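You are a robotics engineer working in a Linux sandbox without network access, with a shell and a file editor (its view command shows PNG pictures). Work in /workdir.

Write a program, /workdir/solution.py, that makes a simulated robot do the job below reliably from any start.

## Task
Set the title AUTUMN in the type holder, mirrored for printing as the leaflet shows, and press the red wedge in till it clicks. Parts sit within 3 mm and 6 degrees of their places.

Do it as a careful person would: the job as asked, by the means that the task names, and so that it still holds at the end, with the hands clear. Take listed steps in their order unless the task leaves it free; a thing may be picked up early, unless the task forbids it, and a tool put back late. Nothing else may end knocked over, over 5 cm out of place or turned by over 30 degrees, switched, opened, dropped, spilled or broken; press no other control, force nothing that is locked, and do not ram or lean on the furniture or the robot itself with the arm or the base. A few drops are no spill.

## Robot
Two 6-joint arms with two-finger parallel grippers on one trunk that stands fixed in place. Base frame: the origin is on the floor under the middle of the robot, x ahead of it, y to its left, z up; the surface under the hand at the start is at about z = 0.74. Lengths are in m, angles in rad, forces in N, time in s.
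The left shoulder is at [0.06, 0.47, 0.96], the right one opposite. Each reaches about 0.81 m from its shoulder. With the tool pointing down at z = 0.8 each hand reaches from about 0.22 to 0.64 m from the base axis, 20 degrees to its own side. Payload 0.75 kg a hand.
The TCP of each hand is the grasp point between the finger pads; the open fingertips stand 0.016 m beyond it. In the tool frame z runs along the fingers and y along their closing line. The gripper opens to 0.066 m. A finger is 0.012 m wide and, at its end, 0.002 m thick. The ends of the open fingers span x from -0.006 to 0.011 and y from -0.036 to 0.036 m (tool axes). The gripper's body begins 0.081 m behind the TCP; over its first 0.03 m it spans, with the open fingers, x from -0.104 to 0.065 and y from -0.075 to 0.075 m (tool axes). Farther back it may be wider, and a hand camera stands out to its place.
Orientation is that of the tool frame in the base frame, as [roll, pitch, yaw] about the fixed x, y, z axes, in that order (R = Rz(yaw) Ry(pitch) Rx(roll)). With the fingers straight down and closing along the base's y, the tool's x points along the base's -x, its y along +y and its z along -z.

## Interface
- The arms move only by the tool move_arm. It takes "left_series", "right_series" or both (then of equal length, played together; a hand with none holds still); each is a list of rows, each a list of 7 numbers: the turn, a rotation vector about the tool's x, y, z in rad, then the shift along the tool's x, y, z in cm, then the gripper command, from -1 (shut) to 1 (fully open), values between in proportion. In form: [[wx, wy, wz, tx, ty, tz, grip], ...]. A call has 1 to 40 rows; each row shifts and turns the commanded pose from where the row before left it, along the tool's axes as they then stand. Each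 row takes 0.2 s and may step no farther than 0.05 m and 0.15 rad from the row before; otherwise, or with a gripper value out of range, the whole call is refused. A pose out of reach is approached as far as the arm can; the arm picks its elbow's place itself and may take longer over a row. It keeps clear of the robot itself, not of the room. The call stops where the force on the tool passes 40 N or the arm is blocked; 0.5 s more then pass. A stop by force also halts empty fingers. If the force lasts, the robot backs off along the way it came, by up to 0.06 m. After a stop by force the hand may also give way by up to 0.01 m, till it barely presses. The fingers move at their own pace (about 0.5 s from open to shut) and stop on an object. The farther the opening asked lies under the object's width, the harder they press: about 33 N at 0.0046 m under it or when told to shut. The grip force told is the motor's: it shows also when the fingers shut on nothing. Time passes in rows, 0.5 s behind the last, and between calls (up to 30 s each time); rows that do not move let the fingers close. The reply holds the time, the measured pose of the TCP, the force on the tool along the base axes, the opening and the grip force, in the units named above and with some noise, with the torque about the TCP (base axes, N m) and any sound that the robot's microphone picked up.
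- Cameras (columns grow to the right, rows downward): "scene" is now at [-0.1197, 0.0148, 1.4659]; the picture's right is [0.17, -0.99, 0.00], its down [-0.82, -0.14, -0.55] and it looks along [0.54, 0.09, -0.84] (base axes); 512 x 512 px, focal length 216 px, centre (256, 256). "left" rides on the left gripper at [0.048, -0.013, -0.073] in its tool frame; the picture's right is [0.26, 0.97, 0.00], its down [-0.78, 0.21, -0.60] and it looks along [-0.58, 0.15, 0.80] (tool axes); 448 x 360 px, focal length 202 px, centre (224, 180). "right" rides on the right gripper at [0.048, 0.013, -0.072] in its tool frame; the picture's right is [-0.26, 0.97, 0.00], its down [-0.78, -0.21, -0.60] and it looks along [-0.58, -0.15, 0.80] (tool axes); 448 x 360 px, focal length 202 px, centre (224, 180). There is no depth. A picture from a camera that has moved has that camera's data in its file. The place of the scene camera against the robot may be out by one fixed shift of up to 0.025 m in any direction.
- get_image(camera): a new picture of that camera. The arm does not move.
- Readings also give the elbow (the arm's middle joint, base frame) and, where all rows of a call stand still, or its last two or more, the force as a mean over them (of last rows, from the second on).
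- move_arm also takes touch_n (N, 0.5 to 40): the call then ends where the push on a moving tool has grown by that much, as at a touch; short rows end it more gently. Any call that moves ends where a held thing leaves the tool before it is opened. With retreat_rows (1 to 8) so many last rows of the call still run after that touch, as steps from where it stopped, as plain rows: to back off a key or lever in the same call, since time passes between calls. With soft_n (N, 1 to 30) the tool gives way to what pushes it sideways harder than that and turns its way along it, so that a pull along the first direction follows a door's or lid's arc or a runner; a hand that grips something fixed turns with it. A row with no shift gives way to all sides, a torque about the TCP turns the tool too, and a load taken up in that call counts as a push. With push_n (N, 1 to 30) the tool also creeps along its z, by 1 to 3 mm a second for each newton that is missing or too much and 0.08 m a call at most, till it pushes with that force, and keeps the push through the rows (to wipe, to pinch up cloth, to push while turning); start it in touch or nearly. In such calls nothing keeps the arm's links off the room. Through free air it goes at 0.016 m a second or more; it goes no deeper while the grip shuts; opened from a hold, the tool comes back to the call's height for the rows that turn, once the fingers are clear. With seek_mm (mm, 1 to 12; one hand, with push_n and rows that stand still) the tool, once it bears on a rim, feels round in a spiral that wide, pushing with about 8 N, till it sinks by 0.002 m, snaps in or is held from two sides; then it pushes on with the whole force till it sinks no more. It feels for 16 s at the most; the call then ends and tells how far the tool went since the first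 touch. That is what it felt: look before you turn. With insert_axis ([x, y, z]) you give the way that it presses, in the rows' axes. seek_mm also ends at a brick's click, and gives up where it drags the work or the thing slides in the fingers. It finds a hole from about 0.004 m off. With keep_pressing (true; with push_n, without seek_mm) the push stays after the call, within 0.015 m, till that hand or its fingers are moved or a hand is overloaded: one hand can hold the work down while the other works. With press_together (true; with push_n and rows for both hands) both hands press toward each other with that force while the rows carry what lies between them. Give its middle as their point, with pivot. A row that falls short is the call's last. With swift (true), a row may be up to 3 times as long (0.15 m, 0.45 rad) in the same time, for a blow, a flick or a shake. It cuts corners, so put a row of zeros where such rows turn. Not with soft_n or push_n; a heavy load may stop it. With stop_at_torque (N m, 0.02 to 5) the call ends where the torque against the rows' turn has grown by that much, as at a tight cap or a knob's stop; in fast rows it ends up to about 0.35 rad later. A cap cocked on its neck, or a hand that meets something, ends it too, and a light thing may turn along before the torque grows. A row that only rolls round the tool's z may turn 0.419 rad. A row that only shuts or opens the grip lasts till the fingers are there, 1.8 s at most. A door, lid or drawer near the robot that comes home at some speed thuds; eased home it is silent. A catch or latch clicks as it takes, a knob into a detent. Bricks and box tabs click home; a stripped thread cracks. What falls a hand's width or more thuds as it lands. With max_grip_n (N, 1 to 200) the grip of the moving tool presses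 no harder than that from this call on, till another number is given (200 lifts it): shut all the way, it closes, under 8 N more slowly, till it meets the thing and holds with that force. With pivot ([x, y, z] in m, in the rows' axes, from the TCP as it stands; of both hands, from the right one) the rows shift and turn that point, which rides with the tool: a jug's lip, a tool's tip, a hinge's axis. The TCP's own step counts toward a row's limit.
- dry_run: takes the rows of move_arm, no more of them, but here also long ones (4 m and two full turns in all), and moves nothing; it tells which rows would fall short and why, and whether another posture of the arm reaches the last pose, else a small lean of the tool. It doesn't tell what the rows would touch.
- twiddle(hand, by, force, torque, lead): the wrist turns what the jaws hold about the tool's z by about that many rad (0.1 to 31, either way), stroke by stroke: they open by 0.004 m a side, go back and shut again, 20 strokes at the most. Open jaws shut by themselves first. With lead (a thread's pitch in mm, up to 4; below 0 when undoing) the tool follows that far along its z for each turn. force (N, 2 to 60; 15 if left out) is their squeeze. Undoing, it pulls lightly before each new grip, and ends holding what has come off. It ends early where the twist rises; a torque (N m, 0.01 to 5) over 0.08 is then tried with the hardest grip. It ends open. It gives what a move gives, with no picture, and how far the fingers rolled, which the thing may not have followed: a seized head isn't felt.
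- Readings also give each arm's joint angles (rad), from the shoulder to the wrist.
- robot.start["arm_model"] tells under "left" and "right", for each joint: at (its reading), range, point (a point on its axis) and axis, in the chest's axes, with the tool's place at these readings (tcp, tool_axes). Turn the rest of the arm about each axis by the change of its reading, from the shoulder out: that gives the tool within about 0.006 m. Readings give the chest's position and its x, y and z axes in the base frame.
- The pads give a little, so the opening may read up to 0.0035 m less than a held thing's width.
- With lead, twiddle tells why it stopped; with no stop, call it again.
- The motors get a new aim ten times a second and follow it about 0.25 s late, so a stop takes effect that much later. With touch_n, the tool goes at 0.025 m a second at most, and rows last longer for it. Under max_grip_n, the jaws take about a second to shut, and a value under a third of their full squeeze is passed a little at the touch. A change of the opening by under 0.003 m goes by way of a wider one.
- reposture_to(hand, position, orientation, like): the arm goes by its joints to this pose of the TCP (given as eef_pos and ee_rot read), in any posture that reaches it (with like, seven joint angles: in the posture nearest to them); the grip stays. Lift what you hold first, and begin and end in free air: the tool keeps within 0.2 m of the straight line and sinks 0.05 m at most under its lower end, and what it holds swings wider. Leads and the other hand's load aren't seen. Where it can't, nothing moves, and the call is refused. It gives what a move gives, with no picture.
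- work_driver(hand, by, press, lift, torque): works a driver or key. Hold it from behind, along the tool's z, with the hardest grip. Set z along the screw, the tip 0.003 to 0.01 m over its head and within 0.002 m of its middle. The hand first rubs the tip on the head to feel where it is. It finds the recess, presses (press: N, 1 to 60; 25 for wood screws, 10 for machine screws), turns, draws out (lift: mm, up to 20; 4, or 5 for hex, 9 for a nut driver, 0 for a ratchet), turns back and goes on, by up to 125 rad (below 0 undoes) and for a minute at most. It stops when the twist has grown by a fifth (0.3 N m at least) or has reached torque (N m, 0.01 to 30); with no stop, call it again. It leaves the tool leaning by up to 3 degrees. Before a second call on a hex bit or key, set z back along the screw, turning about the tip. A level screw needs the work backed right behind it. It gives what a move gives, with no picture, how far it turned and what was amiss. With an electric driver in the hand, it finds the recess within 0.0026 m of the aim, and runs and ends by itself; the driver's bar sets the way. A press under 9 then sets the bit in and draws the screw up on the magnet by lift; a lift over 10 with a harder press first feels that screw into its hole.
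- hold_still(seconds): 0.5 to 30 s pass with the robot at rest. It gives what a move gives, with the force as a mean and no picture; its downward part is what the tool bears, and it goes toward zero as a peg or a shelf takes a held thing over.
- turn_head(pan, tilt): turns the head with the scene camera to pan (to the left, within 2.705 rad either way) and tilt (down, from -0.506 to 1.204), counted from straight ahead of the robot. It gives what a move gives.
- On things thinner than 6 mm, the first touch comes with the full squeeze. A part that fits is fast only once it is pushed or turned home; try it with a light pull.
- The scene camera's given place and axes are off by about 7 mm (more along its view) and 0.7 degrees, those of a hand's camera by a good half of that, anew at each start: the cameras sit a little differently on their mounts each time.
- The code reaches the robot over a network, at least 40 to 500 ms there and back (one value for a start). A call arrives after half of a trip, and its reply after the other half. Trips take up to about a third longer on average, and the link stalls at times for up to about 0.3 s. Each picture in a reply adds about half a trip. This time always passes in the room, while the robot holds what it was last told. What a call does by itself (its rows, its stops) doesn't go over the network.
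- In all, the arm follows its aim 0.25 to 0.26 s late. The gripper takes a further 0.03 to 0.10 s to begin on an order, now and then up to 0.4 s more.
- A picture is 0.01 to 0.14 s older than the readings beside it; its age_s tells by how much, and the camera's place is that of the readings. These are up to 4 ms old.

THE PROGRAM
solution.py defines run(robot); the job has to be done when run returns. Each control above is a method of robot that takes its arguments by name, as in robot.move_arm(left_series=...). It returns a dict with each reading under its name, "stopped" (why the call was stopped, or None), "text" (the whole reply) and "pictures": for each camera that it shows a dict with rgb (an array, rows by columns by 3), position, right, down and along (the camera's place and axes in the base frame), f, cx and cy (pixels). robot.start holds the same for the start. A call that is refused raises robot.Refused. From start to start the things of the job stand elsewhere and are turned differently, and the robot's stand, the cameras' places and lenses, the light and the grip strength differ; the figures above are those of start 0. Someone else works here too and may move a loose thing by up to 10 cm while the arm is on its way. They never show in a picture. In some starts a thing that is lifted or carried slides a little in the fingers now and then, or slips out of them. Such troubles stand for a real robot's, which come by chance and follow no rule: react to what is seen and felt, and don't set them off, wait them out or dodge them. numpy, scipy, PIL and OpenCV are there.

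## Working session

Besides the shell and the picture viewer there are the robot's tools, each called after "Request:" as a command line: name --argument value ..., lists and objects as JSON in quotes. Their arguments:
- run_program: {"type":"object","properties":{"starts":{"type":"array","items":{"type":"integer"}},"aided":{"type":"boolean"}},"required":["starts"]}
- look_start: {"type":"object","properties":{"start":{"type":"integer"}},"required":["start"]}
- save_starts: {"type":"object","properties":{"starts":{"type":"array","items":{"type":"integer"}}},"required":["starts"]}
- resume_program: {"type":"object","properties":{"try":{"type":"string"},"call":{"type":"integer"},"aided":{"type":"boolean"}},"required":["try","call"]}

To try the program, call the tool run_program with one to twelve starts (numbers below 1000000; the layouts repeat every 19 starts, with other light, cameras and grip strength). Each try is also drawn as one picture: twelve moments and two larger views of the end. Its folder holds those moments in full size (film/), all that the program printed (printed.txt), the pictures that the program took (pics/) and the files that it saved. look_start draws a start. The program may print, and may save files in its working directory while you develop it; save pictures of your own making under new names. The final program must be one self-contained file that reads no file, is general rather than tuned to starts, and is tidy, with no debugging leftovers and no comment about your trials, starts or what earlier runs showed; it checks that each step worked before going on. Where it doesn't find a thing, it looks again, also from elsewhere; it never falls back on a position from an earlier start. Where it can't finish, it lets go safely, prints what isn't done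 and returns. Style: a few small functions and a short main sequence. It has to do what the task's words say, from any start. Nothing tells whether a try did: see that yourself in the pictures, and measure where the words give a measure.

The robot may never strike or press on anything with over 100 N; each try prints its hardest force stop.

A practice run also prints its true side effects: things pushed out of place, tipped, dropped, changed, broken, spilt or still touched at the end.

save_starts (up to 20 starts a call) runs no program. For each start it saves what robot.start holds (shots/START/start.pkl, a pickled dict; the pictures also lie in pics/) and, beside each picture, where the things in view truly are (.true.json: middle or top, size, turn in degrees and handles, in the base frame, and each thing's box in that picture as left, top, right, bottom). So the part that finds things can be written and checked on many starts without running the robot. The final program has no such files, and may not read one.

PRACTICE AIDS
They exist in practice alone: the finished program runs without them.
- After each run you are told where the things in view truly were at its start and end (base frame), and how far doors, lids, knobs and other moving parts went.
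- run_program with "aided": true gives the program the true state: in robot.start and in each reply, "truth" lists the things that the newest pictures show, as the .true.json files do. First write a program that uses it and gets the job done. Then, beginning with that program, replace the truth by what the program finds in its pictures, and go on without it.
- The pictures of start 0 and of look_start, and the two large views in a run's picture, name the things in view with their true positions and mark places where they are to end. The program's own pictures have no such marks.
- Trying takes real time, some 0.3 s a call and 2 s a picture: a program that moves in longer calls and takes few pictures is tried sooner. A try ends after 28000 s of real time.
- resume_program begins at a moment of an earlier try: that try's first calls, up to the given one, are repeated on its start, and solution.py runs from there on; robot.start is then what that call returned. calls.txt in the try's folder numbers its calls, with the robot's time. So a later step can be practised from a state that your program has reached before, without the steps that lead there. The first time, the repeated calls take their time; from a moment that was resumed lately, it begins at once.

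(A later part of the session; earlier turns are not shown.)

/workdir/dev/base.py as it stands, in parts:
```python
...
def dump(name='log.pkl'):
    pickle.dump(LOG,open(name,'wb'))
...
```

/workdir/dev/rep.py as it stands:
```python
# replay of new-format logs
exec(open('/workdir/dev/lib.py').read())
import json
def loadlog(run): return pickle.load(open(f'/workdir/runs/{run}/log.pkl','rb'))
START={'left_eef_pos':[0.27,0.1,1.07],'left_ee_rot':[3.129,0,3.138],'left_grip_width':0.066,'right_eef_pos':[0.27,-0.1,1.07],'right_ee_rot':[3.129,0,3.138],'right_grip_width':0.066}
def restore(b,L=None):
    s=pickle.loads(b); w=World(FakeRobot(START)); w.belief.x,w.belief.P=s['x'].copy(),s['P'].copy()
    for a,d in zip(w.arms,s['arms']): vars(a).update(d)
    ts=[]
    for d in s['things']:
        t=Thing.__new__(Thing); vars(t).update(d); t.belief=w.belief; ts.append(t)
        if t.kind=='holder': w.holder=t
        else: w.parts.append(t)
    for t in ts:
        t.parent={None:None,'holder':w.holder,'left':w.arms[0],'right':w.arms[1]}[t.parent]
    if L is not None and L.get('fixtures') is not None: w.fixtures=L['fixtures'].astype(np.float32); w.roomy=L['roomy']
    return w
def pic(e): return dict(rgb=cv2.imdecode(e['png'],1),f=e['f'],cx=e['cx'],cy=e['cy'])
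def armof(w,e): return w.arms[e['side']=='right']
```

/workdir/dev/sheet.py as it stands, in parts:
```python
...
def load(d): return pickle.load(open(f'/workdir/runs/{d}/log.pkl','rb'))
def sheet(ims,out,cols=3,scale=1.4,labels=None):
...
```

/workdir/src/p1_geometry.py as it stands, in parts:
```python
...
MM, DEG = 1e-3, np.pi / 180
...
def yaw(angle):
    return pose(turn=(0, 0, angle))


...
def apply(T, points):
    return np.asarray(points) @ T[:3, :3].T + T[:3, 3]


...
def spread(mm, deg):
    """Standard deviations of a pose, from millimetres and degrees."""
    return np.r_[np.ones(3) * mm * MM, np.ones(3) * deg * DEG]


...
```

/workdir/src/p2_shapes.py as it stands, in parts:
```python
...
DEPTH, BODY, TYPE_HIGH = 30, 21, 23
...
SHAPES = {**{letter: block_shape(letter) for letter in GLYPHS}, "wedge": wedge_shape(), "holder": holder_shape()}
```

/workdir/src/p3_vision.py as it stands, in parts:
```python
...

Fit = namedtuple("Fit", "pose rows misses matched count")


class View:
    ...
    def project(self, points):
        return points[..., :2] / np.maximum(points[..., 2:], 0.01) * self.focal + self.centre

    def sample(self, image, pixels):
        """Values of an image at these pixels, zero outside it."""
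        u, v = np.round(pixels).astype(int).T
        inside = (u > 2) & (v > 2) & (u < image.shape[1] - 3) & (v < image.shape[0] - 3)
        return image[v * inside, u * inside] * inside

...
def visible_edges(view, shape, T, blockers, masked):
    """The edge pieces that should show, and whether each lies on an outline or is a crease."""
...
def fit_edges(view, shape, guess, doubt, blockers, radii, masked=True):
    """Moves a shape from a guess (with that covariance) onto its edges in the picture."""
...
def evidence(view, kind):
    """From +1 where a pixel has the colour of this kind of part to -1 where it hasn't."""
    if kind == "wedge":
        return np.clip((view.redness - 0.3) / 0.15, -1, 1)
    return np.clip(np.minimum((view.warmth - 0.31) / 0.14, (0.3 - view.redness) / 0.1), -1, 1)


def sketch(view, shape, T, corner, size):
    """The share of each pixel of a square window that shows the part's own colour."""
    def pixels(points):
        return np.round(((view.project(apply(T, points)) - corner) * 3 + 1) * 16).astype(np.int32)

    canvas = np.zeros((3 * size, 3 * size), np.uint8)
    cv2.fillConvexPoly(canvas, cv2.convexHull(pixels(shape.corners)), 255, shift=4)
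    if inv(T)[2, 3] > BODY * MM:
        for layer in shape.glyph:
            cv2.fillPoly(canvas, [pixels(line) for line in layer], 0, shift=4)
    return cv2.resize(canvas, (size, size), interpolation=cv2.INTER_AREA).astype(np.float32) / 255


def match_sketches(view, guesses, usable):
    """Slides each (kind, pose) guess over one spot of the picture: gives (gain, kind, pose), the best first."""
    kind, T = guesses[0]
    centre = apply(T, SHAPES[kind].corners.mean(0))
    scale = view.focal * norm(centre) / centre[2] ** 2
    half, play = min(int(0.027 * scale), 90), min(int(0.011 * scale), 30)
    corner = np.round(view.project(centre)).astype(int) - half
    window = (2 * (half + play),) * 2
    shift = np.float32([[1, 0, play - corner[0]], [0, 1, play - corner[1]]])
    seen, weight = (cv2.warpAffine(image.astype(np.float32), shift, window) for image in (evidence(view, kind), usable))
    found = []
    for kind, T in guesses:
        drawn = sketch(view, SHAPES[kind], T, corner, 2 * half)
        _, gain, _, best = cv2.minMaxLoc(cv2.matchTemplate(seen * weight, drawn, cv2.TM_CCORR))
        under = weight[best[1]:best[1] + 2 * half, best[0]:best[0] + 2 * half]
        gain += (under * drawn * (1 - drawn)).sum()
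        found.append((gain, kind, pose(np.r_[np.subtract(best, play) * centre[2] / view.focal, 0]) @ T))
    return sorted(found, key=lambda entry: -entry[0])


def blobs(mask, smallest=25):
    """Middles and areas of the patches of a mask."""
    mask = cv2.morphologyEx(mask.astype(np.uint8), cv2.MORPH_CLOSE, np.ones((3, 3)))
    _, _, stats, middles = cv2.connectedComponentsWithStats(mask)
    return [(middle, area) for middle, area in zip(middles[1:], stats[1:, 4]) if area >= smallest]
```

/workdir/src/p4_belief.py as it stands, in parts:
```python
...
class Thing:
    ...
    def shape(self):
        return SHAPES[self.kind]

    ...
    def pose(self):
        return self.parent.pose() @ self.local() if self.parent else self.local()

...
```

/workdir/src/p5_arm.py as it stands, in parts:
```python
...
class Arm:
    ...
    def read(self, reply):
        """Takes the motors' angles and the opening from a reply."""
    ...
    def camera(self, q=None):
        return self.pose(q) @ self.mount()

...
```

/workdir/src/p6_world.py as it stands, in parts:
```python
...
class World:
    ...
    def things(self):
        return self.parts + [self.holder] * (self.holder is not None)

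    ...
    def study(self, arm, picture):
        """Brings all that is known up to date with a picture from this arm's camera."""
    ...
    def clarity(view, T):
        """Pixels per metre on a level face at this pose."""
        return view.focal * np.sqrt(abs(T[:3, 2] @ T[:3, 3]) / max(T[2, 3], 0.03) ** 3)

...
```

View /workdir/pics/a.png

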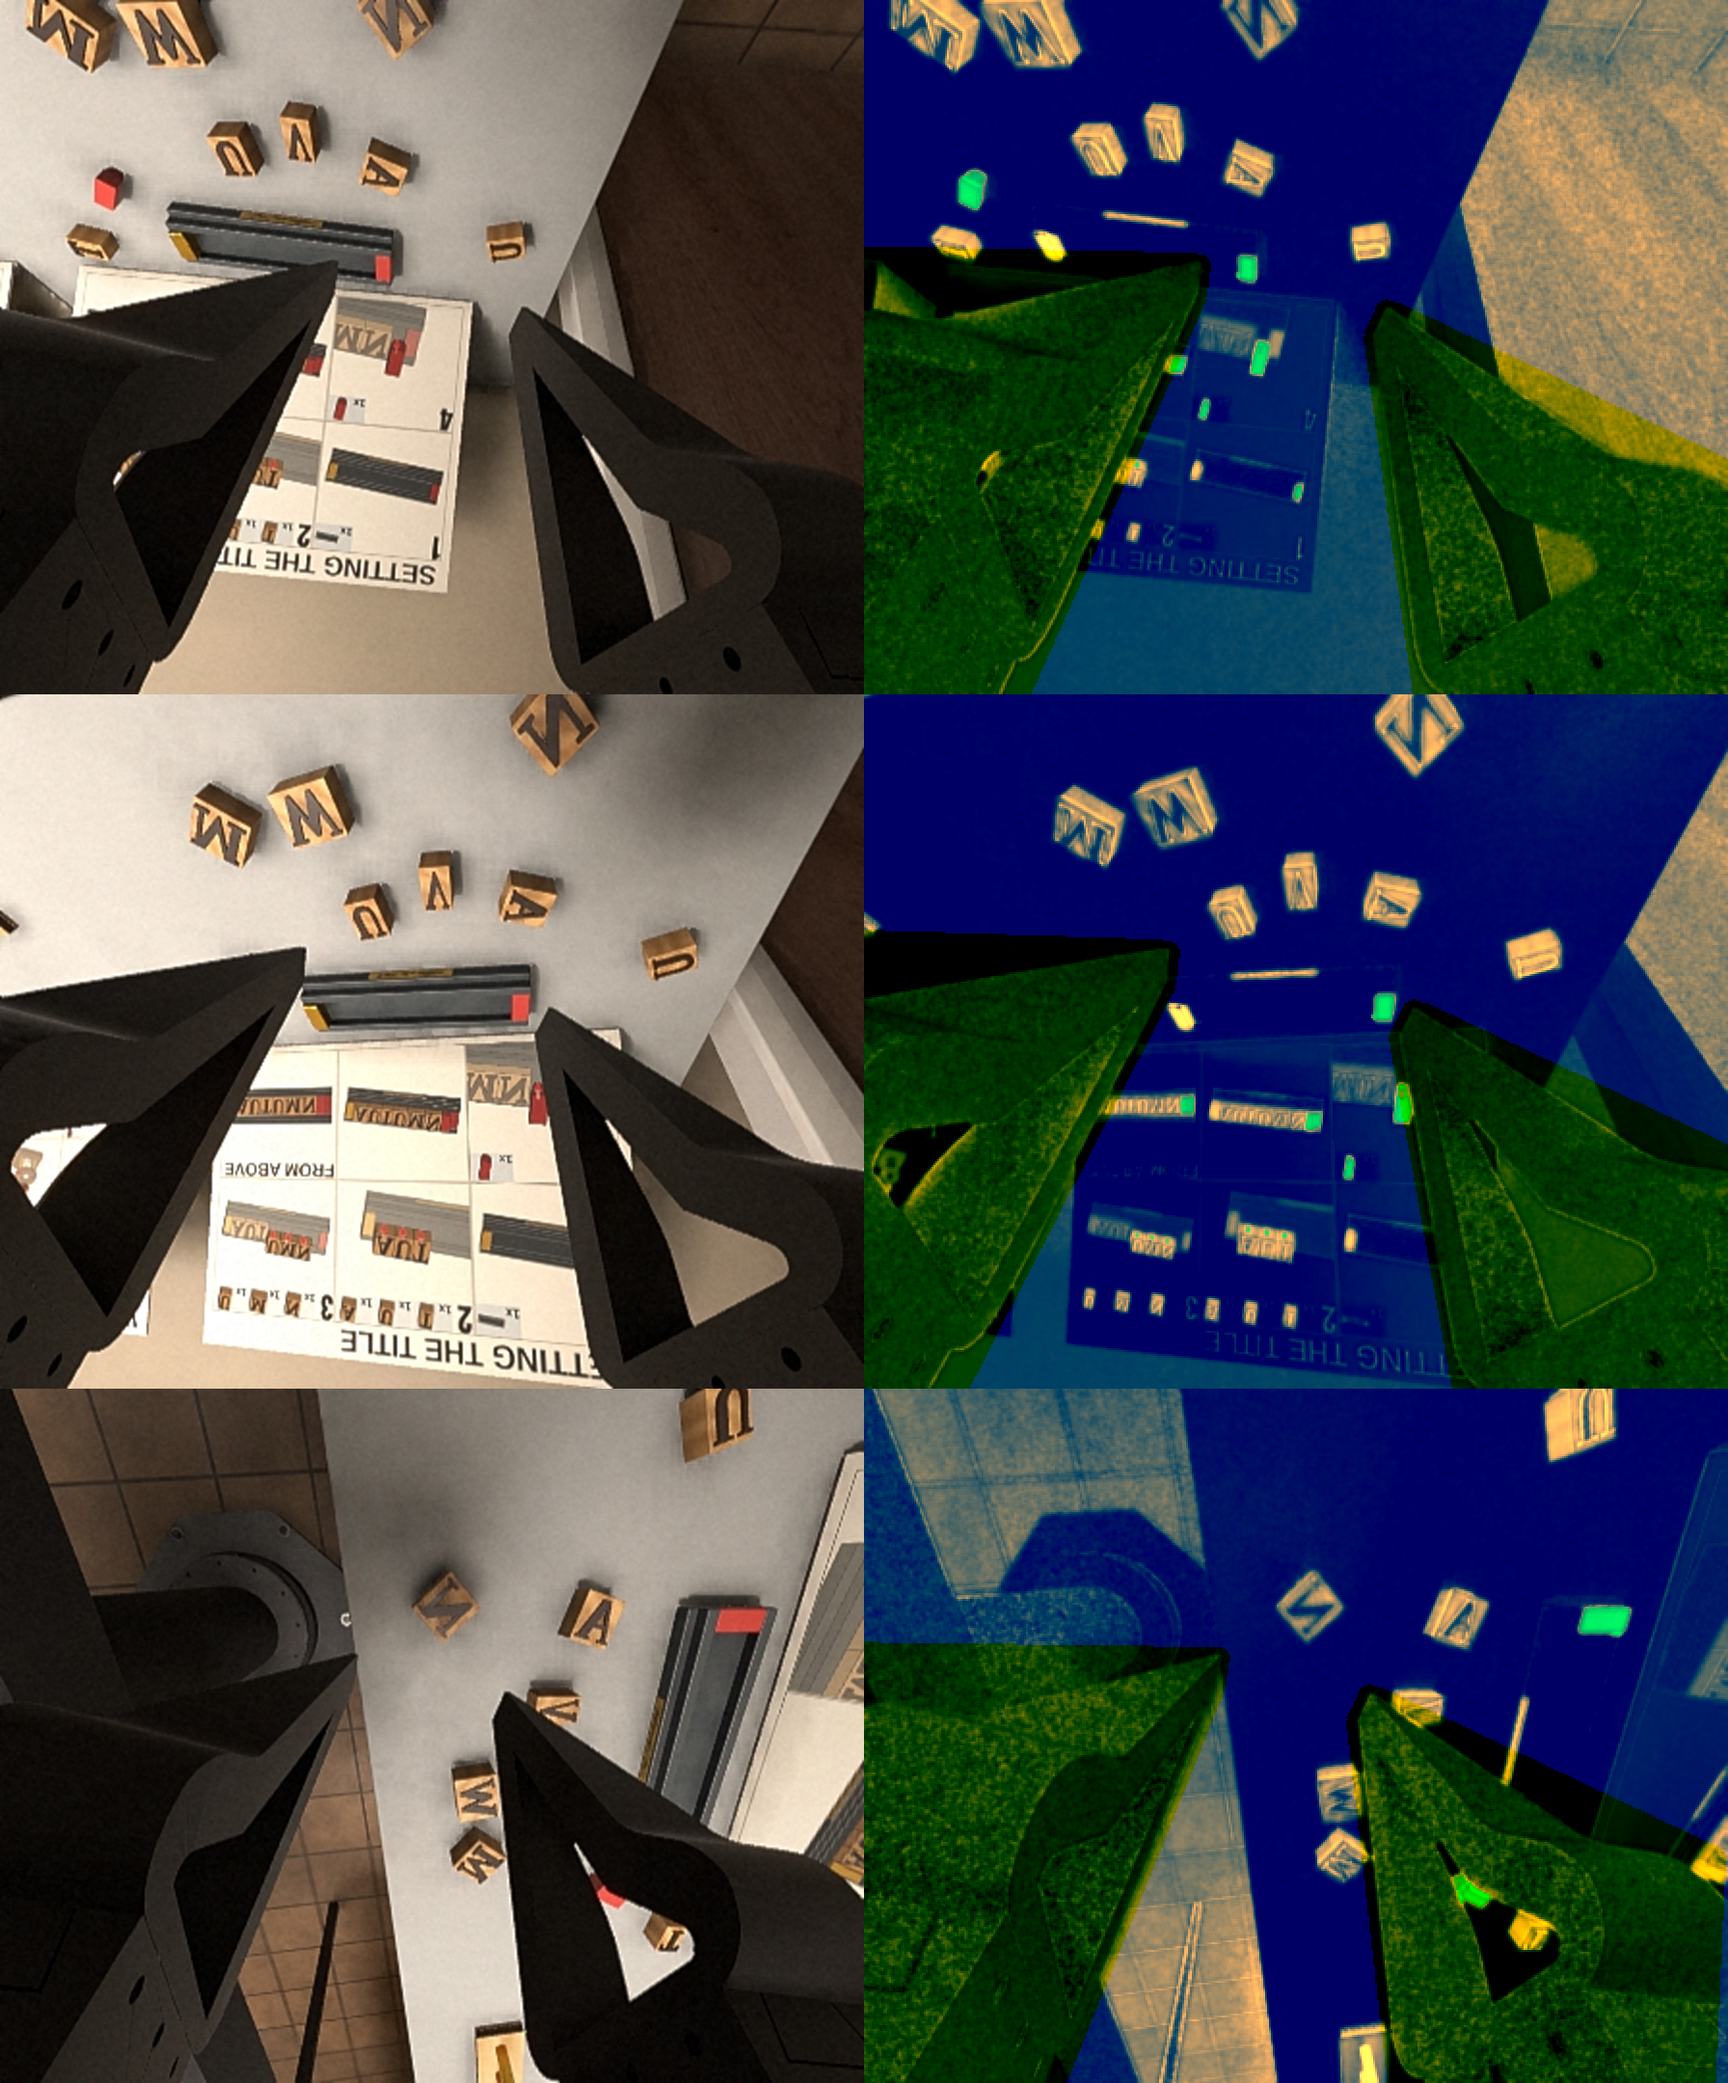

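```bash
cd /workdir; cat > dev/t7.py <<'EOF'
exec(open('/workdir/dev/rep.py').read())
L=loadlog(sys.argv[1]); ims=[]
def read_part(self, view, arm, kinds, point, usable):
    to_camera = inv(arm.camera())
    guesses = [(kind, to_camera @ pose(point) @ yaw(angle * DEG)) for kind in kinds for angle in range(0, 360, 10)]
    blockers = [(thing.shape, to_camera @ thing.pose()) for thing in self.things() if thing.seen]
    ms=match_sketches(view, guesses, usable)[:4]
    rough = [(kind, fit_edges(view, SHAPES[kind], T, np.diag(spread(3, (2, 2, 5)) ** 2), blockers, (3, 2, 2)).pose) for _, kind, T in ms]
    m2=match_sketches(view, rough, usable); _, kind, T = m2[0]
    fit = fit_edges(view, SHAPES[kind], T, np.diag(spread(3, 2) ** 2), blockers, (2, 2, 2))
    print(point,[(k,int(g)) for g,k,_ in ms],[(k,int(g)) for g,k,_ in m2],'%.2f/%d'%(fit.matched,fit.count),'free %.2f'%view.sample(view.free, view.project(apply(fit.pose, SHAPES[kind].corners))).mean(), (arm.camera()@fit.pose)[:3,3])
    e,ol=visible_edges(view,SHAPES[kind],fit.pose,blockers,True)
    c=view.project(fit.pose[:3,3]).astype(int); s=6
    o=cv2.warpAffine(RGB,np.float32([[s,0,s*(30-c[0])+s/2-.5],[0,s,s*(36-c[1])+s/2-.5]]),(60*s,60*s),flags=cv2.INTER_CUBIC)
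    for p in view.project(apply(fit.pose,e[:,:2].mean(1))): cv2.circle(o,tuple(int(x) for x in ((p-c+(30,36)+.5)*s-.5)*16),20,(0,255,0),-1,cv2.LINE_AA,4)
    ims.append(o)
World.read_part=read_part
for n in map(int,sys.argv[2:]):
    e=L['log'][n]; w=restore(e['before']); a=armof(w,e); p=pic(e); RGB=p['rgb']; print(n,p['f'])
    v=w.study(a,p)
sheet(ims,'a.png',5,1)
EOF
python dev/t7.py 009_start17 1 2 3
```

```text
1 202.3
[ 0.359 -0.115  0.74 ] [('U', 397), ('A', 395), ('T', 392), ('A', 389)] [('A', 400), ('A', 400), ('U', 396), ('T', 389)] 0.53/60 free 0.75 [ 0.36  -0.121  0.741]
[ 0.36  -0.058  0.74 ] [('W', 421), ('A', 412), ('V', 411), ('M', 407)] [('W', 443), ('M', 421), ('V', 416), ('A', 412)] 0.74/76 free 0.50 [ 0.362 -0.064  0.739]
[0.359 0.076 0.74 ] [('N', 95), ('N', 84), ('N', 70), ('N', 67)] [('N', 100), ('N', 100), ('N', 81), ('N', 76)] 0.98/51 free 0.62 [0.355 0.07  0.736]
[ 0.417 -0.002  0.74 ] [('V', 212), ('V', 205), ('T', 199), ('T', 183)] [('V', 216), ('V', 214), ('T', 195), ('T', 195)] 0.84/62 free 1.00 [ 0.419 -0.003  0.742]
[ 0.429 -0.052  0.74 ] [('V', 272), ('V', 269), ('V', 264), ('T', 262)] [('V', 278), ('V', 271), ('V', 263), ('T', 262)] 0.53/62 free 1.00 [ 0.43  -0.052  0.746]
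[0.442 0.053 0.74 ] [('V', 221), ('V', 221), ('V', 217), ('V', 210)] [('V', 228), ('V', 223), ('V', 218), ('V', 218)] 0.58/62 free 1.00 [0.442 0.053 0.745]
[ 0.515 -0.23   0.74 ] [('A', 163), ('U', 162), ('A', 162), ('A', 162)] [('A', 165), ('A', 163), ('A', 161), ('U', 161)] 0.81/27 free 0.50 [ 0.521 -0.228  0.75 ]
[0.507 0.149 0.74 ] [('V', 188), ('V', 185), ('V', 184), ('V', 183)] [('V', 188), ('V', 188), ('V', 186), ('V', 184)] 0.68/60 free 1.00 [0.508 0.148 0.744]
[0.667 0.056 0.74 ] [('V', -11), ('V', -11), ('T', -16), ('T', -17)] [('V', -8), ('V', -13), ('T', -14), ('T', -16)] 0.92/24 free 1.00 [0.669 0.056 0.743]
[ 0.466 -0.178  0.74 ] [('wedge', 143), ('wedge', 143), ('wedge', 140), ('wedge', 140)] [('wedge', 148), ('wedge', 148), ('wedge', 144), ('wedge', 144)] 0.53/34 free 1.00 [ 0.466 -0.178  0.739]
2 202.3
[0.358 0.067 0.74 ] [('N', 458), ('N', 414), ('N', 385), ('N', 345)] [('N', 462), ('N', 461), ('N', 393), ('N', 385)] 0.93/61 free 0.75 [0.357 0.067 0.739]
[ 0.364 -0.059  0.74 ] [('V', 197), ('A', 190), ('M', 187), ('V', 184)] [('V', 201), ('V', 198), ('M', 193), ('A', 191)] 0.58/62 free 1.00 [ 0.367 -0.058  0.744]
[ 0.362 -0.118  0.74 ] [('T', 206), ('V', 201), ('V', 201), ('T', 199)] [('T', 205), ('V', 202), ('V', 201), ('T', 197)] 0.62/72 free 1.00 [ 0.362 -0.118  0.744]
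[0.445 0.05  0.74 ] [('V', 291), ('V', 287), ('V', 267), ('V', 266)] [('V', 290), ('V', 288), ('V', 286), ('V', 264)] 0.55/62 free 1.00 [0.446 0.05  0.743]
[ 0.435 -0.055  0.74 ] [('V', 214), ('V', 202), ('T', 198), ('T', 193)] [('V', 214), ('V', 201), ('T', 198), ('T', 198)] 0.44/62 free 1.00 [ 0.436 -0.056  0.745]
[0.508 0.147 0.74 ] [('U', 327), ('V', 326), ('V', 324), ('V', 322)] [('U', 332), ('V', 325), ('V', 321), ('V', 320)] 0.63/75 free 1.00 [0.511 0.148 0.742]
3 202.3
[0.505 0.147 0.74 ] [('V', 703), ('V', 692), ('V', 687), ('T', 681)] [('V', 700), ('V', 695), ('V', 687), ('T', 668)] 0.68/50 free 0.62 [0.51  0.149 0.737]
[0.444 0.052 0.74 ] [('V', 253), ('V', 252), ('T', 224), ('T', 219)] [('V', 261), ('V', 256), ('T', 225), ('T', 223)] 0.60/62 free 1.00 [0.445 0.05  0.741]
[ 0.363 -0.055  0.74 ] [('V', 117), ('M', 115), ('N', 113), ('N', 112)] [('V', 120), ('M', 117), ('N', 113), ('N', 112)] 0.78/45 free 0.50 [ 0.366 -0.058  0.742]
[ 0.264 -0.083  0.74 ] [('M', 32), ('M', 31), ('M', 31), ('M', 31)] [('M', 32), ('M', 31), ('M', 28), ('M', 27)] 0.08/98 free 1.00 [ 0.264 -0.096  0.745]
[ 0.363 -0.115  0.74 ] [('U', 157), ('V', 154), ('U', 154), ('T', 151)] [('U', 160), ('U', 153), ('T', 153), ('V', 152)] 0.34/65 free 0.75 [ 0.364 -0.121  0.742]
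```

View /workdir/pics/a.png

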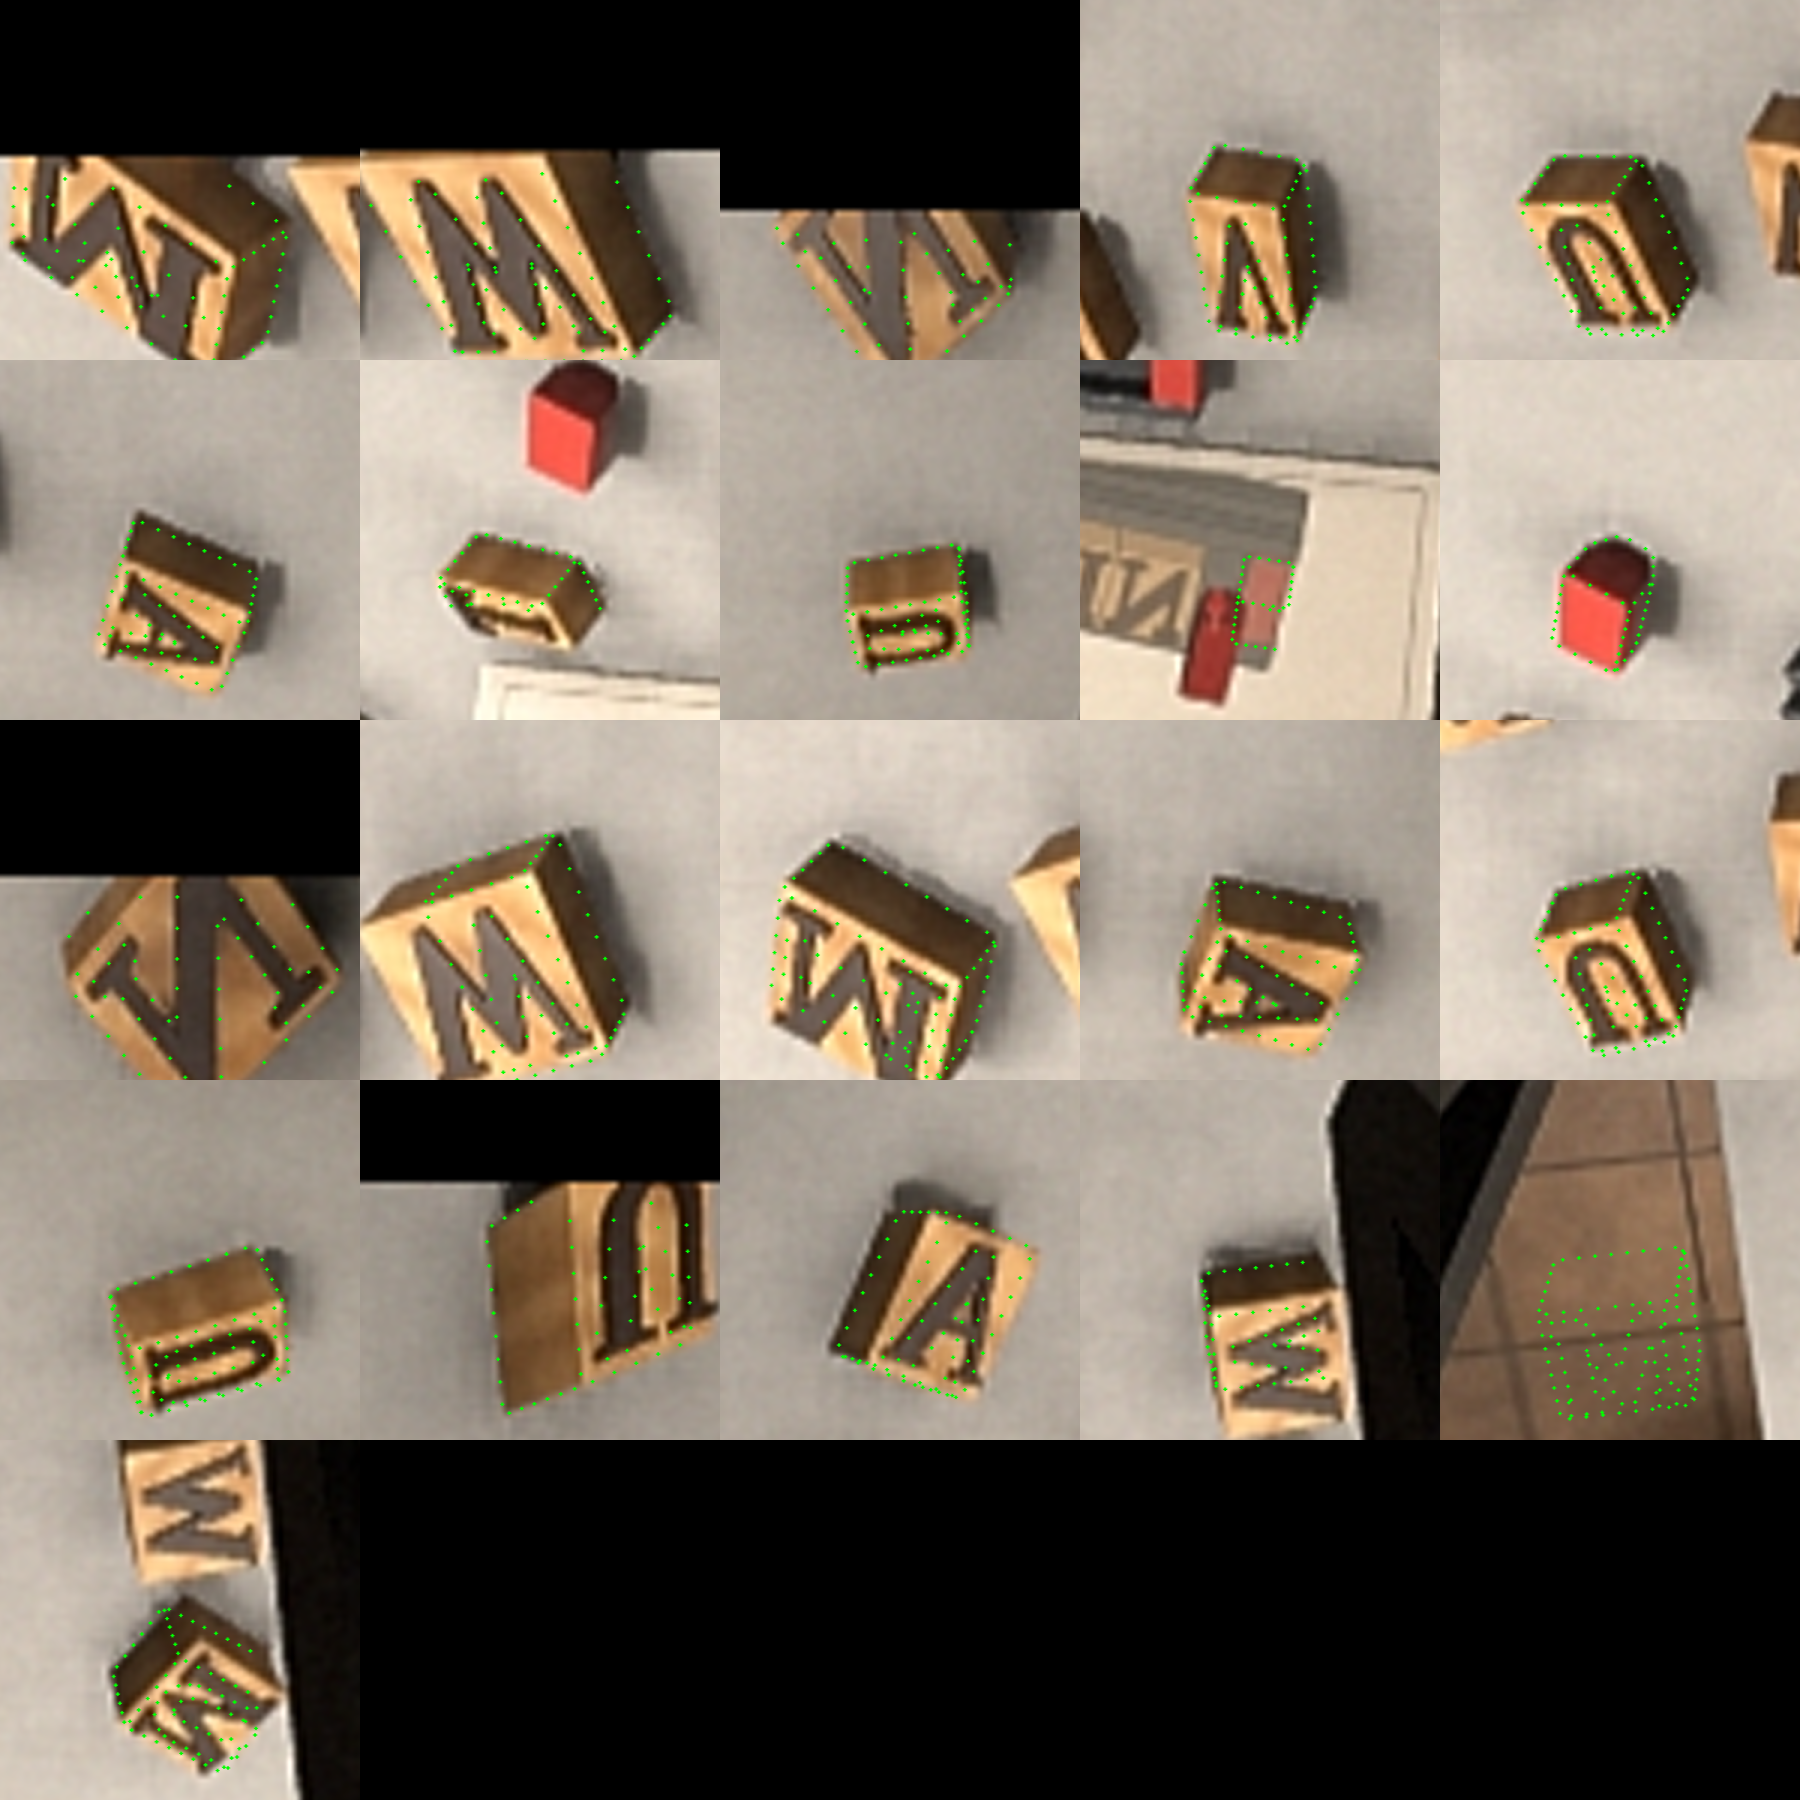

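```bash
cd /workdir; python - <<'EOF'
import re
s=open('src/p3_vision.py').read()
a=s.index('def sketch('); b=s.index('def blobs(')
s=s[:a]+'''def sketch(view, shape, T, corner, size):
    """For each pixel of a square window, its shares of the part's sides, its top and its letter."""
    def pixels(points):
        return np.round(((view.project(apply(T, points)) - corner) * 3 + 1) * 16).astype(np.int32)

    canvas = np.zeros((3 * size, 3 * size, 3), np.uint8)
    cv2.fillConvexPoly(canvas, cv2.convexHull(pixels(shape.corners)), (255, 0, 0), shift=4)
    if inv(T)[2, 3] > BODY * MM:
        cv2.fillConvexPoly(canvas, cv2.convexHull(pixels(shape.corners[shape.corners[:, 2] > 0.015])), (0, 255, 0), shift=4)
        for layer in shape.glyph:
            cv2.fillPoly(canvas, [pixels(line) for line in layer], (0, 0, 255), shift=4)
    return cv2.resize(canvas, (size, size), interpolation=cv2.INTER_AREA).astype(np.float32) / 255


def match_sketches(view, guesses, usable):
    """Slides each (kind, pose) guess over one spot of the picture: gives (gain, kind, pose), the best first."""
    kind, T = guesses[0]
    centre = apply(T, SHAPES[kind].corners.mean(0))
    scale = view.focal * norm(centre) / centre[2] ** 2
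    half, play = min(int(0.027 * scale), 90), min(int(0.011 * scale), 30)
    corner = np.round(view.project(centre)).astype(int) - half
    shift = np.float32([[1, 0, play - corner[0]], [0, 1, play - corner[1]]])
    colour, red, weight = (cv2.warpAffine(image.astype(np.float32), shift, (2 * (half + play),) * 2)
                           for image in (evidence(view, kind), view.rgb[..., 0], usable))
    light = np.clip((red / np.percentile(np.r_[red[colour * weight > 0], 1], 85) - 0.7) / 0.15, -1, 1)
    seen = np.dstack([colour, np.minimum(colour, light), -light]).astype(np.float32) * weight[..., None]
    found = []
    for kind, T in guesses:
        drawn = sketch(view, SHAPES[kind], T, corner, 2 * half)
        _, gain, _, best = cv2.minMaxLoc(cv2.matchTemplate(seen, drawn, cv2.TM_CCORR))
        under = weight[best[1]:best[1] + 2 * half, best[0]:best[0] + 2 * half]
        gain += (under * drawn[..., 2] * drawn[..., 1]).sum() * 2
        found.append((gain, kind, pose(np.r_[np.subtract(best, play) * centre[2] / view.focal, 0]) @ T))
    return sorted(found, key=lambda entry: -entry[0])


'''+s[b:]
open('src/p3_vision.py','w').write(s)
EOF
python dev/t7.py 009_start17 1 2 3; cat dev/rep1.py; python - <<'EOF'
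import pickle
L=pickle.load(open('/workdir/runs/009_start17/log.pkl','rb')); print([e['truth'] is not None for e in L['log']])
EOF
```

```text
1 202.3
[ 0.359 -0.115  0.74 ] [('M', 691), ('M', 629), ('N', 420), ('M', 418)] [('M', 735), ('M', 714), ('M', 668), ('N', 439)] 0.70/76 free 0.75 [ 0.359 -0.121  0.738]
[ 0.36  -0.058  0.74 ] [('W', 681), ('M', 593), ('W', 567), ('M', 524)] [('W', 739), ('W', 701), ('M', 615), ('M', 609)] 0.72/76 free 0.50 [ 0.361 -0.062  0.741]
[0.359 0.076 0.74 ] [('N', 290), ('N', 285), ('N', 240), ('N', 237)] [('N', 340), ('N', 339), ('N', 274), ('N', 262)] 0.98/50 free 0.62 [0.355 0.07  0.737]
[ 0.417 -0.002  0.74 ] [('V', 229), ('V', 180), ('V', 143), ('T', 121)] [('V', 245), ('V', 240), ('V', 232), ('T', 126)] 0.85/62 free 1.00 [ 0.421 -0.004  0.739]
[ 0.429 -0.052  0.74 ] [('U', 274), ('U', 257), ('U', 220), ('U', 190)] [('U', 290), ('U', 289), ('U', 269), ('U', 263)] 0.79/76 free 1.00 [ 0.433 -0.056  0.74 ]
[0.442 0.053 0.74 ] [('A', 221), ('V', 216), ('V', 203), ('A', 203)] [('A', 248), ('A', 238), ('V', 221), ('V', 213)] 0.82/77 free 1.00 [0.445 0.052 0.741]
[ 0.515 -0.23   0.74 ] [('A', 155), ('A', 154), ('N', 154), ('N', 153)] [('A', 155), ('A', 155), ('N', 154), ('N', 154)] 0.81/27 free 0.50 [ 0.521 -0.228  0.75 ]
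[0.507 0.149 0.74 ] [('U', 178), ('U', 164), ('U', 148), ('U', 147)] [('U', 196), ('U', 188), ('U', 187), ('U', 143)] 0.69/74 free 1.00 [0.51  0.149 0.743]
[0.667 0.056 0.74 ] [('V', -30), ('V', -31), ('U', -35), ('V', -37)] [('V', -27), ('V', -28), ('V', -30), ('U', -46)] 0.62/24 free 1.00 [0.669 0.055 0.743]
[ 0.466 -0.178  0.74 ] [('wedge', 130), ('wedge', 130), ('wedge', 128), ('wedge', 128)] [('wedge', 138), ('wedge', 138), ('wedge', 133), ('wedge', 133)] 0.56/34 free 1.00 [ 0.467 -0.179  0.738]
2 202.3
[0.358 0.067 0.74 ] [('N', 663), ('N', 601), ('N', 531), ('N', 429)] [('N', 758), ('N', 750), ('N', 558), ('N', 554)] 0.95/66 free 0.75 [0.356 0.067 0.74 ]
[ 0.364 -0.059  0.74 ] [('W', 295), ('M', 290), ('V', 263), ('M', 258)] [('W', 402), ('M', 306), ('M', 305), ('V', 265)] 0.87/93 free 1.00 [ 0.368 -0.066  0.74 ]
[ 0.362 -0.118  0.74 ] [('M', 296), ('M', 289), ('T', 175), ('T', 173)] [('M', 401), ('M', 383), ('T', 182), ('T', 159)] 0.69/98 free 1.00 [ 0.366 -0.125  0.738]
[0.445 0.05  0.74 ] [('A', 297), ('V', 292), ('V', 270), ('A', 257)] [('A', 339), ('A', 333), ('V', 295), ('V', 287)] 0.88/77 free 1.00 [0.449 0.05  0.738]
[ 0.435 -0.055  0.74 ] [('U', 201), ('U', 183), ('U', 144), ('U', 124)] [('U', 223), ('U', 214), ('U', 208), ('U', 201)] 0.74/76 free 1.00 [ 0.439 -0.058  0.74 ]
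[0.508 0.147 0.74 ] [('U', 347), ('U', 341), ('U', 276), ('U', 272)] [('U', 369), ('U', 366), ('U', 354), ('U', 277)] 0.75/75 free 1.00 [0.511 0.148 0.741]
3 202.3
[0.505 0.147 0.74 ] [('U', 825), ('U', 777), ('U', 676), ('U', 608)] [('U', 862), ('U', 855), ('U', 832), ('U', 623)] 0.93/55 free 0.62 [0.511 0.149 0.738]
[0.444 0.052 0.74 ] [('A', 291), ('V', 271), ('V', 260), ('A', 250)] [('A', 331), ('A', 326), ('V', 275), ('V', 265)] 0.88/77 free 1.00 [0.447 0.05  0.738]
[ 0.363 -0.055  0.74 ] [('M', 179), ('W', 178), ('M', 178), ('N', 160)] [('W', 187), ('M', 171), ('M', 161), ('N', 152)] 0.80/64 free 0.50 [ 0.366 -0.064  0.741]
[ 0.264 -0.083  0.74 ] [('V', -39), ('V', -42), ('T', -43), ('V', -45)] [('V', -37), ('V', -39), ('V', -40), ('T', -48)] 0.17/35 free 0.50 [ 0.241 -0.081  0.738]
[ 0.363 -0.115  0.74 ] [('M', 178), ('M', 177), ('V', 148), ('V', 146)] [('M', 194), ('M', 193), ('V', 152), ('V', 146)] 0.67/82 free 0.75 [ 0.366 -0.123  0.738]
from lib import *
run=sys.argv[1]; L=load(run); start=[r for t,r in L if 'left_eef_pos' in r][0]
w=World(FakeRobot(start)); ims=[];labels=[];TR={}
for s in shots(run):
    if s['side']=='scene' or s['tag'] in('see','see2','w4','w3','w2'): continue
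    arm=w.arms[s['side']=='right']; arm.read(s['read']); t0=time.time()
    view=w.study(arm,s['pic'])
    print(s['tag'],'%.2fs'%(time.time()-t0),' '.join('%s%s%.2f/%d'%(t.kind,'+' if t.seen else '-',t.fit.matched,t.fit.count) for t in w.things() if hasattr(t,'fit')),'wob',(w.belief.x[arm.cols[-6:]]/spread(1,1)).round(1))
    ims.append(draw(w,arm,view,s['pic']['rgb']));labels.append(s['tag'])
    for t in w.things():
        if hasattr(t,'fit'): del t.fit
    for x in s['truth']: TR[x['name']+str(x['centre'])]=x
report(w,list(TR.values()))
for a in w.arms:
    e=w.belief.x[a.cols]; print(a.side,'joints',e[:6]/DEG,'base',e[6:12]/spread(1,1),'tool',e[12:18]/spread(1,1),'mount',w.belief.x[a.mount_cols]/spread(1,1))
k=int(sys.argv[2]) if len(sys.argv)>2 else 0
sheet(ims[k:k+6],'a.png',3,0.7,labels[k:k+6])
[True, True, True, True, True, True, True, True, True, True, True, True, True, True, True, True, True, True, True, True, True, True, True, True, True]
```

```bash
cd /workdir; cat > dev/t8.py <<'EOF'
exec(open('/workdir/dev/rep.py').read())
R=[];ims=[]
def read_part(self, view, arm, kinds, point, usable):
    to_camera = inv(arm.camera())
    guesses = [(kind, to_camera @ pose(point) @ yaw(angle * DEG)) for kind in kinds for angle in range(0, 360, 10)]
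    ms=match_sketches(view, guesses, usable)[:4]
    rough = [(kind, fit_edges(view, SHAPES[kind], T, np.diag(spread(3, (2, 2, 5)) ** 2), [], (3, 2, 2)).pose) for _, kind, T in ms]
    m2=match_sketches(view, rough, usable); g, kind, T = m2[0]
    fit = fit_edges(view, SHAPES[kind], T, np.diag(spread(3, 2) ** 2), [], (2, 2, 2))
    area=cv2.contourArea(cv2.convexHull(view.project(apply(T,SHAPES[kind].corners)).astype(np.float32)))
    free=view.sample(view.free, view.project(apply(fit.pose, SHAPES[kind].corners))).mean()
    W=arm.camera()@fit.pose; c=min(TR,key=lambda x:norm(W[:2,3]-x['centre'][:2])); d=norm(W[:2,3]-c['centre'][:2])
    nm='locking wedge' if kind=='wedge' else f'letter-{kind.lower()} type block'
    a=(np.degrees(np.arctan2(W[1,0],W[0,0]))-c.get('yaw',0)+180)%360-180
    if kind=='wedge': a=(a+90)%180-90
    R.append((c['name']==nm and d<0.03 and abs(a)<12,kind,g/area,fit.matched,free,self.clarity(view,to_camera@pose(point)),d,a,c['name'],TAG))
World.read_part=read_part
_un=World.unexplained
World.unexplained=lambda s,v,a,things:_un(s,v,a,[t for t in things if t is s.holder])
for run in sys.argv[1:]:
    L=loadlog(run)
    for e in L['log']:
        w=restore(e['before']); a=armof(w,e); p=pic(e); TR=e['truth']; TAG=(run,e['n'])
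        TR=[t for x in L['log'][max(0,e['n']-8):e['n']+8] for t in x['truth']]
        w.study(a,p)
pickle.dump(R,open('/tmp/R.pkl','wb'))
good=[r for r in R if r[0] and r[4]>0.7]; bad=[r for r in R if not r[0] and r[4]>0.7]
for nm,sel in(('blocks',[r for r in good if r[1]!='wedge']),('wedge',[r for r in good if r[1]=='wedge'])):
    print(nm,len(sel),'gain',np.percentile([r[2] for r in sel],[0,5,25,50,75]),'matched',np.percentile([r[3] for r in sel],[0,5,25,50,75]),'yaw rms %.1f'%np.sqrt(np.mean([r[7]**2 for r in sel])))
for r in sorted(bad,key=lambda r:-r[2])[:30]: print(r[1],'gain %.2f matched %.2f free %.2f clar %d d %.3f a %.0f'%r[2:8],r[8:])
EOF
time python dev/t8.py 009_start17 009_start0 009_start1
```

```text
blocks 164 gain [-0.05   0.307  0.444  0.579  0.656] matched [0.535 0.684 0.81  0.881 0.942] yaw rms 1.4
wedge 21 gain [0.51  0.601 0.718 0.756 0.78 ] matched [0.559 0.652 0.8   0.882 0.957] yaw rms 2.0
wedge gain 1.02 matched 0.47 free 1.00 clar 705 d 0.111 a -21 ('type leaflet', ('009_start1', 3))
wedge gain 1.01 matched 0.29 free 1.00 clar 1079 d 0.152 a -7 ('type leaflet', ('009_start1', 14))
wedge gain 1.00 matched 0.78 free 1.00 clar 426 d 0.146 a -1 ('type leaflet', ('009_start1', 6))
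wedge gain 0.95 matched 0.59 free 1.00 clar 664 d 0.154 a 3 ('type leaflet', ('009_start1', 7))
wedge gain 0.95 matched 0.68 free 1.00 clar 443 d 0.122 a -21 ('type leaflet', ('009_start1', 2))
wedge gain 0.81 matched 0.61 free 0.92 clar 1074 d 0.169 a -84 ('letter-u type block', ('009_start17', 16))
V gain 0.60 matched 0.52 free 1.00 clar 629 d 0.013 a -175 ('letter-a type block', ('009_start17', 5))
V gain 0.59 matched 0.50 free 1.00 clar 675 d 0.006 a -177 ('letter-a type block', ('009_start17', 6))
wedge gain 0.56 matched 0.41 free 1.00 clar 583 d 0.066 a 32 ('type leaflet', ('009_start17', 14))
wedge gain 0.56 matched 0.43 free 1.00 clar 1092 d 0.076 a -83 ('type leaflet', ('009_start0', 15))
wedge gain 0.53 matched 0.69 free 1.00 clar 374 d 0.081 a 13 ('type leaflet', ('009_start0', 6))
wedge gain 0.51 matched 0.73 free 1.00 clar 370 d 0.098 a 2 ('type leaflet', ('009_start0', 2))
wedge gain 0.48 matched 0.71 free 1.00 clar 1053 d 0.092 a -3 ('type holder', ('009_start0', 0))
wedge gain 0.47 matched 0.68 free 1.00 clar 578 d 0.123 a -28 ('type leaflet', ('009_start1', 6))
T gain 0.47 matched 0.90 free 0.75 clar 1015 d 0.001 a 4 ('letter-v type block', ('009_start1', 10))
wedge gain 0.46 matched 0.74 free 1.00 clar 544 d 0.092 a 1 ('type holder', ('009_start0', 1))
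M gain 0.44 matched 0.21 free 0.75 clar 930 d 0.142 a -104 ('letter-u type block', ('009_start1', 9))
wedge gain 0.44 matched 0.58 free 1.00 clar 339 d 0.110 a -16 ('type leaflet', ('009_start0', 1))
V gain 0.43 matched 0.77 free 0.88 clar 696 d 0.010 a 9 ('letter-t type block', ('009_start17', 6))
wedge gain 0.43 matched 0.69 free 1.00 clar 363 d 0.024 a -32 ('type leaflet', ('009_start1', 2))
wedge gain 0.41 matched 0.65 free 0.92 clar 430 d 0.110 a -11 ('type leaflet', ('009_start1', 5))
V gain 0.41 matched 0.48 free 1.00 clar 519 d 0.003 a 90 ('letter-m type block', ('009_start1', 3))
wedge gain 0.40 matched 0.71 free 1.00 clar 348 d 0.072 a 2 ('type leaflet', ('009_start0', 5))
W gain 0.38 matched 0.34 free 0.75 clar 444 d 0.136 a 35 ('letter-u type block', ('009_start1', 4))
U gain 0.38 matched 0.50 free 1.00 clar 497 d 0.015 a 171 ('letter-t type block', ('009_start17', 5))
M gain 0.37 matched 0.32 free 1.00 clar 621 d 0.119 a 142 ('type leaflet', ('009_start17', 14))
M gain 0.36 matched 0.18 free 1.00 clar 672 d 0.142 a 177 ('type leaflet', ('009_start0', 14))
V gain 0.34 matched 0.60 free 0.88 clar 522 d 0.003 a -11 ('letter-t type block', ('009_start1', 3))
wedge gain 0.34 matched 0.53 free 1.00 clar 370 d 0.057 a -11 ('type leaflet', ('009_start1', 5))
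V gain 0.28 matched 0.69 free 1.00 clar 466 d 0.006 a 1 ('letter-u type block', ('009_start1', 3))
real	3m7.572s
user	3m7.467s
sys	0m0.100s
```

```bash
cd /workdir; cp -r src /tmp/src_v1; python - <<'EOF'
s=open('src/p3_vision.py').read()
a=s.index('def sketch('); b=s.index('def blobs(')
s=s[:a]+'''def sketch(shape, T, to_window):
    """For each pixel of a small window, its shares of the part's sides, its top and its letter."""
    def pixels(points):
        return np.round((to_window(apply(T, points)) * 3 + 1) * 16).astype(np.int32)

    canvas = np.zeros((3 * WINDOW, 3 * WINDOW, 3), np.uint8)
    cv2.fillConvexPoly(canvas, cv2.convexHull(pixels(shape.corners)), (255, 0, 0), shift=4)
    cv2.fillConvexPoly(canvas, cv2.convexHull(pixels(shape.corners[shape.corners[:, 2] > 0.015])), (0, 255, 0), shift=4)
    for layer in shape.glyph:
        cv2.fillPoly(canvas, [pixels(line) for line in layer], (0, 0, 255), shift=4)
    return cv2.resize(canvas, (WINDOW, WINDOW), interpolation=cv2.INTER_AREA).astype(np.float32) / 255


def match_sketches(view, guesses, usable):
    """Slides each (kind, pose) guess over one spot of the picture: gives (gain, kind, pose), the best first."""
    kind, T = guesses[0]
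    centre = apply(T, SHAPES[kind].corners.mean(0))
    zoom = WINDOW / 0.054 * centre[2] ** 2 / view.focal / norm(centre)
    corner = view.project(centre) * zoom - WINDOW / 2
    shift = np.float32([[zoom, 0, PLAY - corner[0]], [0, zoom, PLAY - corner[1]]])
    colour, red, weight = (cv2.warpAffine(image.astype(np.float32), shift, (WINDOW + 2 * PLAY,) * 2)
                           for image in (evidence(view, kind), view.rgb[..., 0], usable))
    light = np.clip((red / np.percentile(np.r_[red[colour * weight > 0], 1], 85) - 0.7) / 0.15, -1, 1)
    seen = np.dstack([colour, np.minimum(colour, light), -light]).astype(np.float32) * weight[..., None]
    found = []
    for kind, T in guesses:
        drawn = sketch(SHAPES[kind], T, lambda points: view.project(points) * zoom - corner)
        _, gain, _, best = cv2.minMaxLoc(cv2.matchTemplate(seen, drawn, cv2.TM_CCORR))
        found.append((gain, kind, pose(np.r_[np.subtract(best, PLAY) / zoom * centre[2] / view.focal, 0]) @ T))
    return sorted(found, key=lambda entry: -entry[0])


'''+s[b:]
s=s.replace('''Fit = namedtuple("Fit", "pose rows misses matched count")
''','''Fit = namedtuple("Fit", "pose rows misses matched count")
WINDOW, PLAY = 48, 8
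''')
open('src/p3_vision.py','w').write(s)
EOF
sed -i 's/R.append((c\[.name.\]==nm and d<0.03 and abs(a)<12,kind,g\/area/R.append((c["name"]==nm and d<0.03 and abs(a)<12,kind,g\/1000/' dev/t8.py
time python dev/t8.py 009_start17 009_start0 009_start1 | grep -v leaflet
```

```text
blocks 164 gain [-0.069  0.159  0.254  0.347  0.41 ] matched [0.542 0.697 0.806 0.881 0.94 ] yaw rms 1.6
wedge 21 gain [0.146 0.18  0.249 0.277 0.306] matched [0.529 0.652 0.806 0.885 0.957] yaw rms 2.1
A gain 0.37 matched 0.95 free 0.75 clar 962 d 0.007 a 179 ('letter-w type block', ('009_start0', 11))
V gain 0.36 matched 0.42 free 1.00 clar 675 d 0.006 a -178 ('letter-a type block', ('009_start17', 6))
W gain 0.33 matched 0.31 free 0.75 clar 444 d 0.136 a 36 ('letter-u type block', ('009_start1', 4))
V gain 0.33 matched 0.45 free 1.00 clar 629 d 0.013 a -175 ('letter-a type block', ('009_start17', 5))
M gain 0.32 matched 0.19 free 0.75 clar 930 d 0.142 a -104 ('letter-u type block', ('009_start1', 9))
V gain 0.24 matched 0.55 free 1.00 clar 519 d 0.002 a 90 ('letter-m type block', ('009_start1', 3))
wedge gain 0.23 matched 0.62 free 0.92 clar 1074 d 0.169 a -82 ('letter-u type block', ('009_start17', 16))
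V gain 0.21 matched 0.75 free 0.88 clar 696 d 0.009 a 9 ('letter-t type block', ('009_start17', 6))
V gain 0.20 matched 0.58 free 0.88 clar 522 d 0.003 a -11 ('letter-t type block', ('009_start1', 3))
U gain 0.20 matched 0.49 free 1.00 clar 497 d 0.015 a 171 ('letter-t type block', ('009_start17', 5))
wedge gain 0.18 matched 0.79 free 1.00 clar 544 d 0.091 a 1 ('type holder', ('009_start0', 1))
V gain 0.17 matched 0.32 free 1.00 clar 852 d 0.007 a 85 ('letter-v type block', ('009_start17', 11))
wedge gain 0.13 matched 0.71 free 1.00 clar 1053 d 0.092 a -3 ('type holder', ('009_start0', 0))
V gain 0.13 matched 0.68 free 1.00 clar 466 d 0.007 a -1 ('letter-u type block', ('009_start1', 3))
real	2m1.480s
user	2m1.480s
sys	0m0.144s
```

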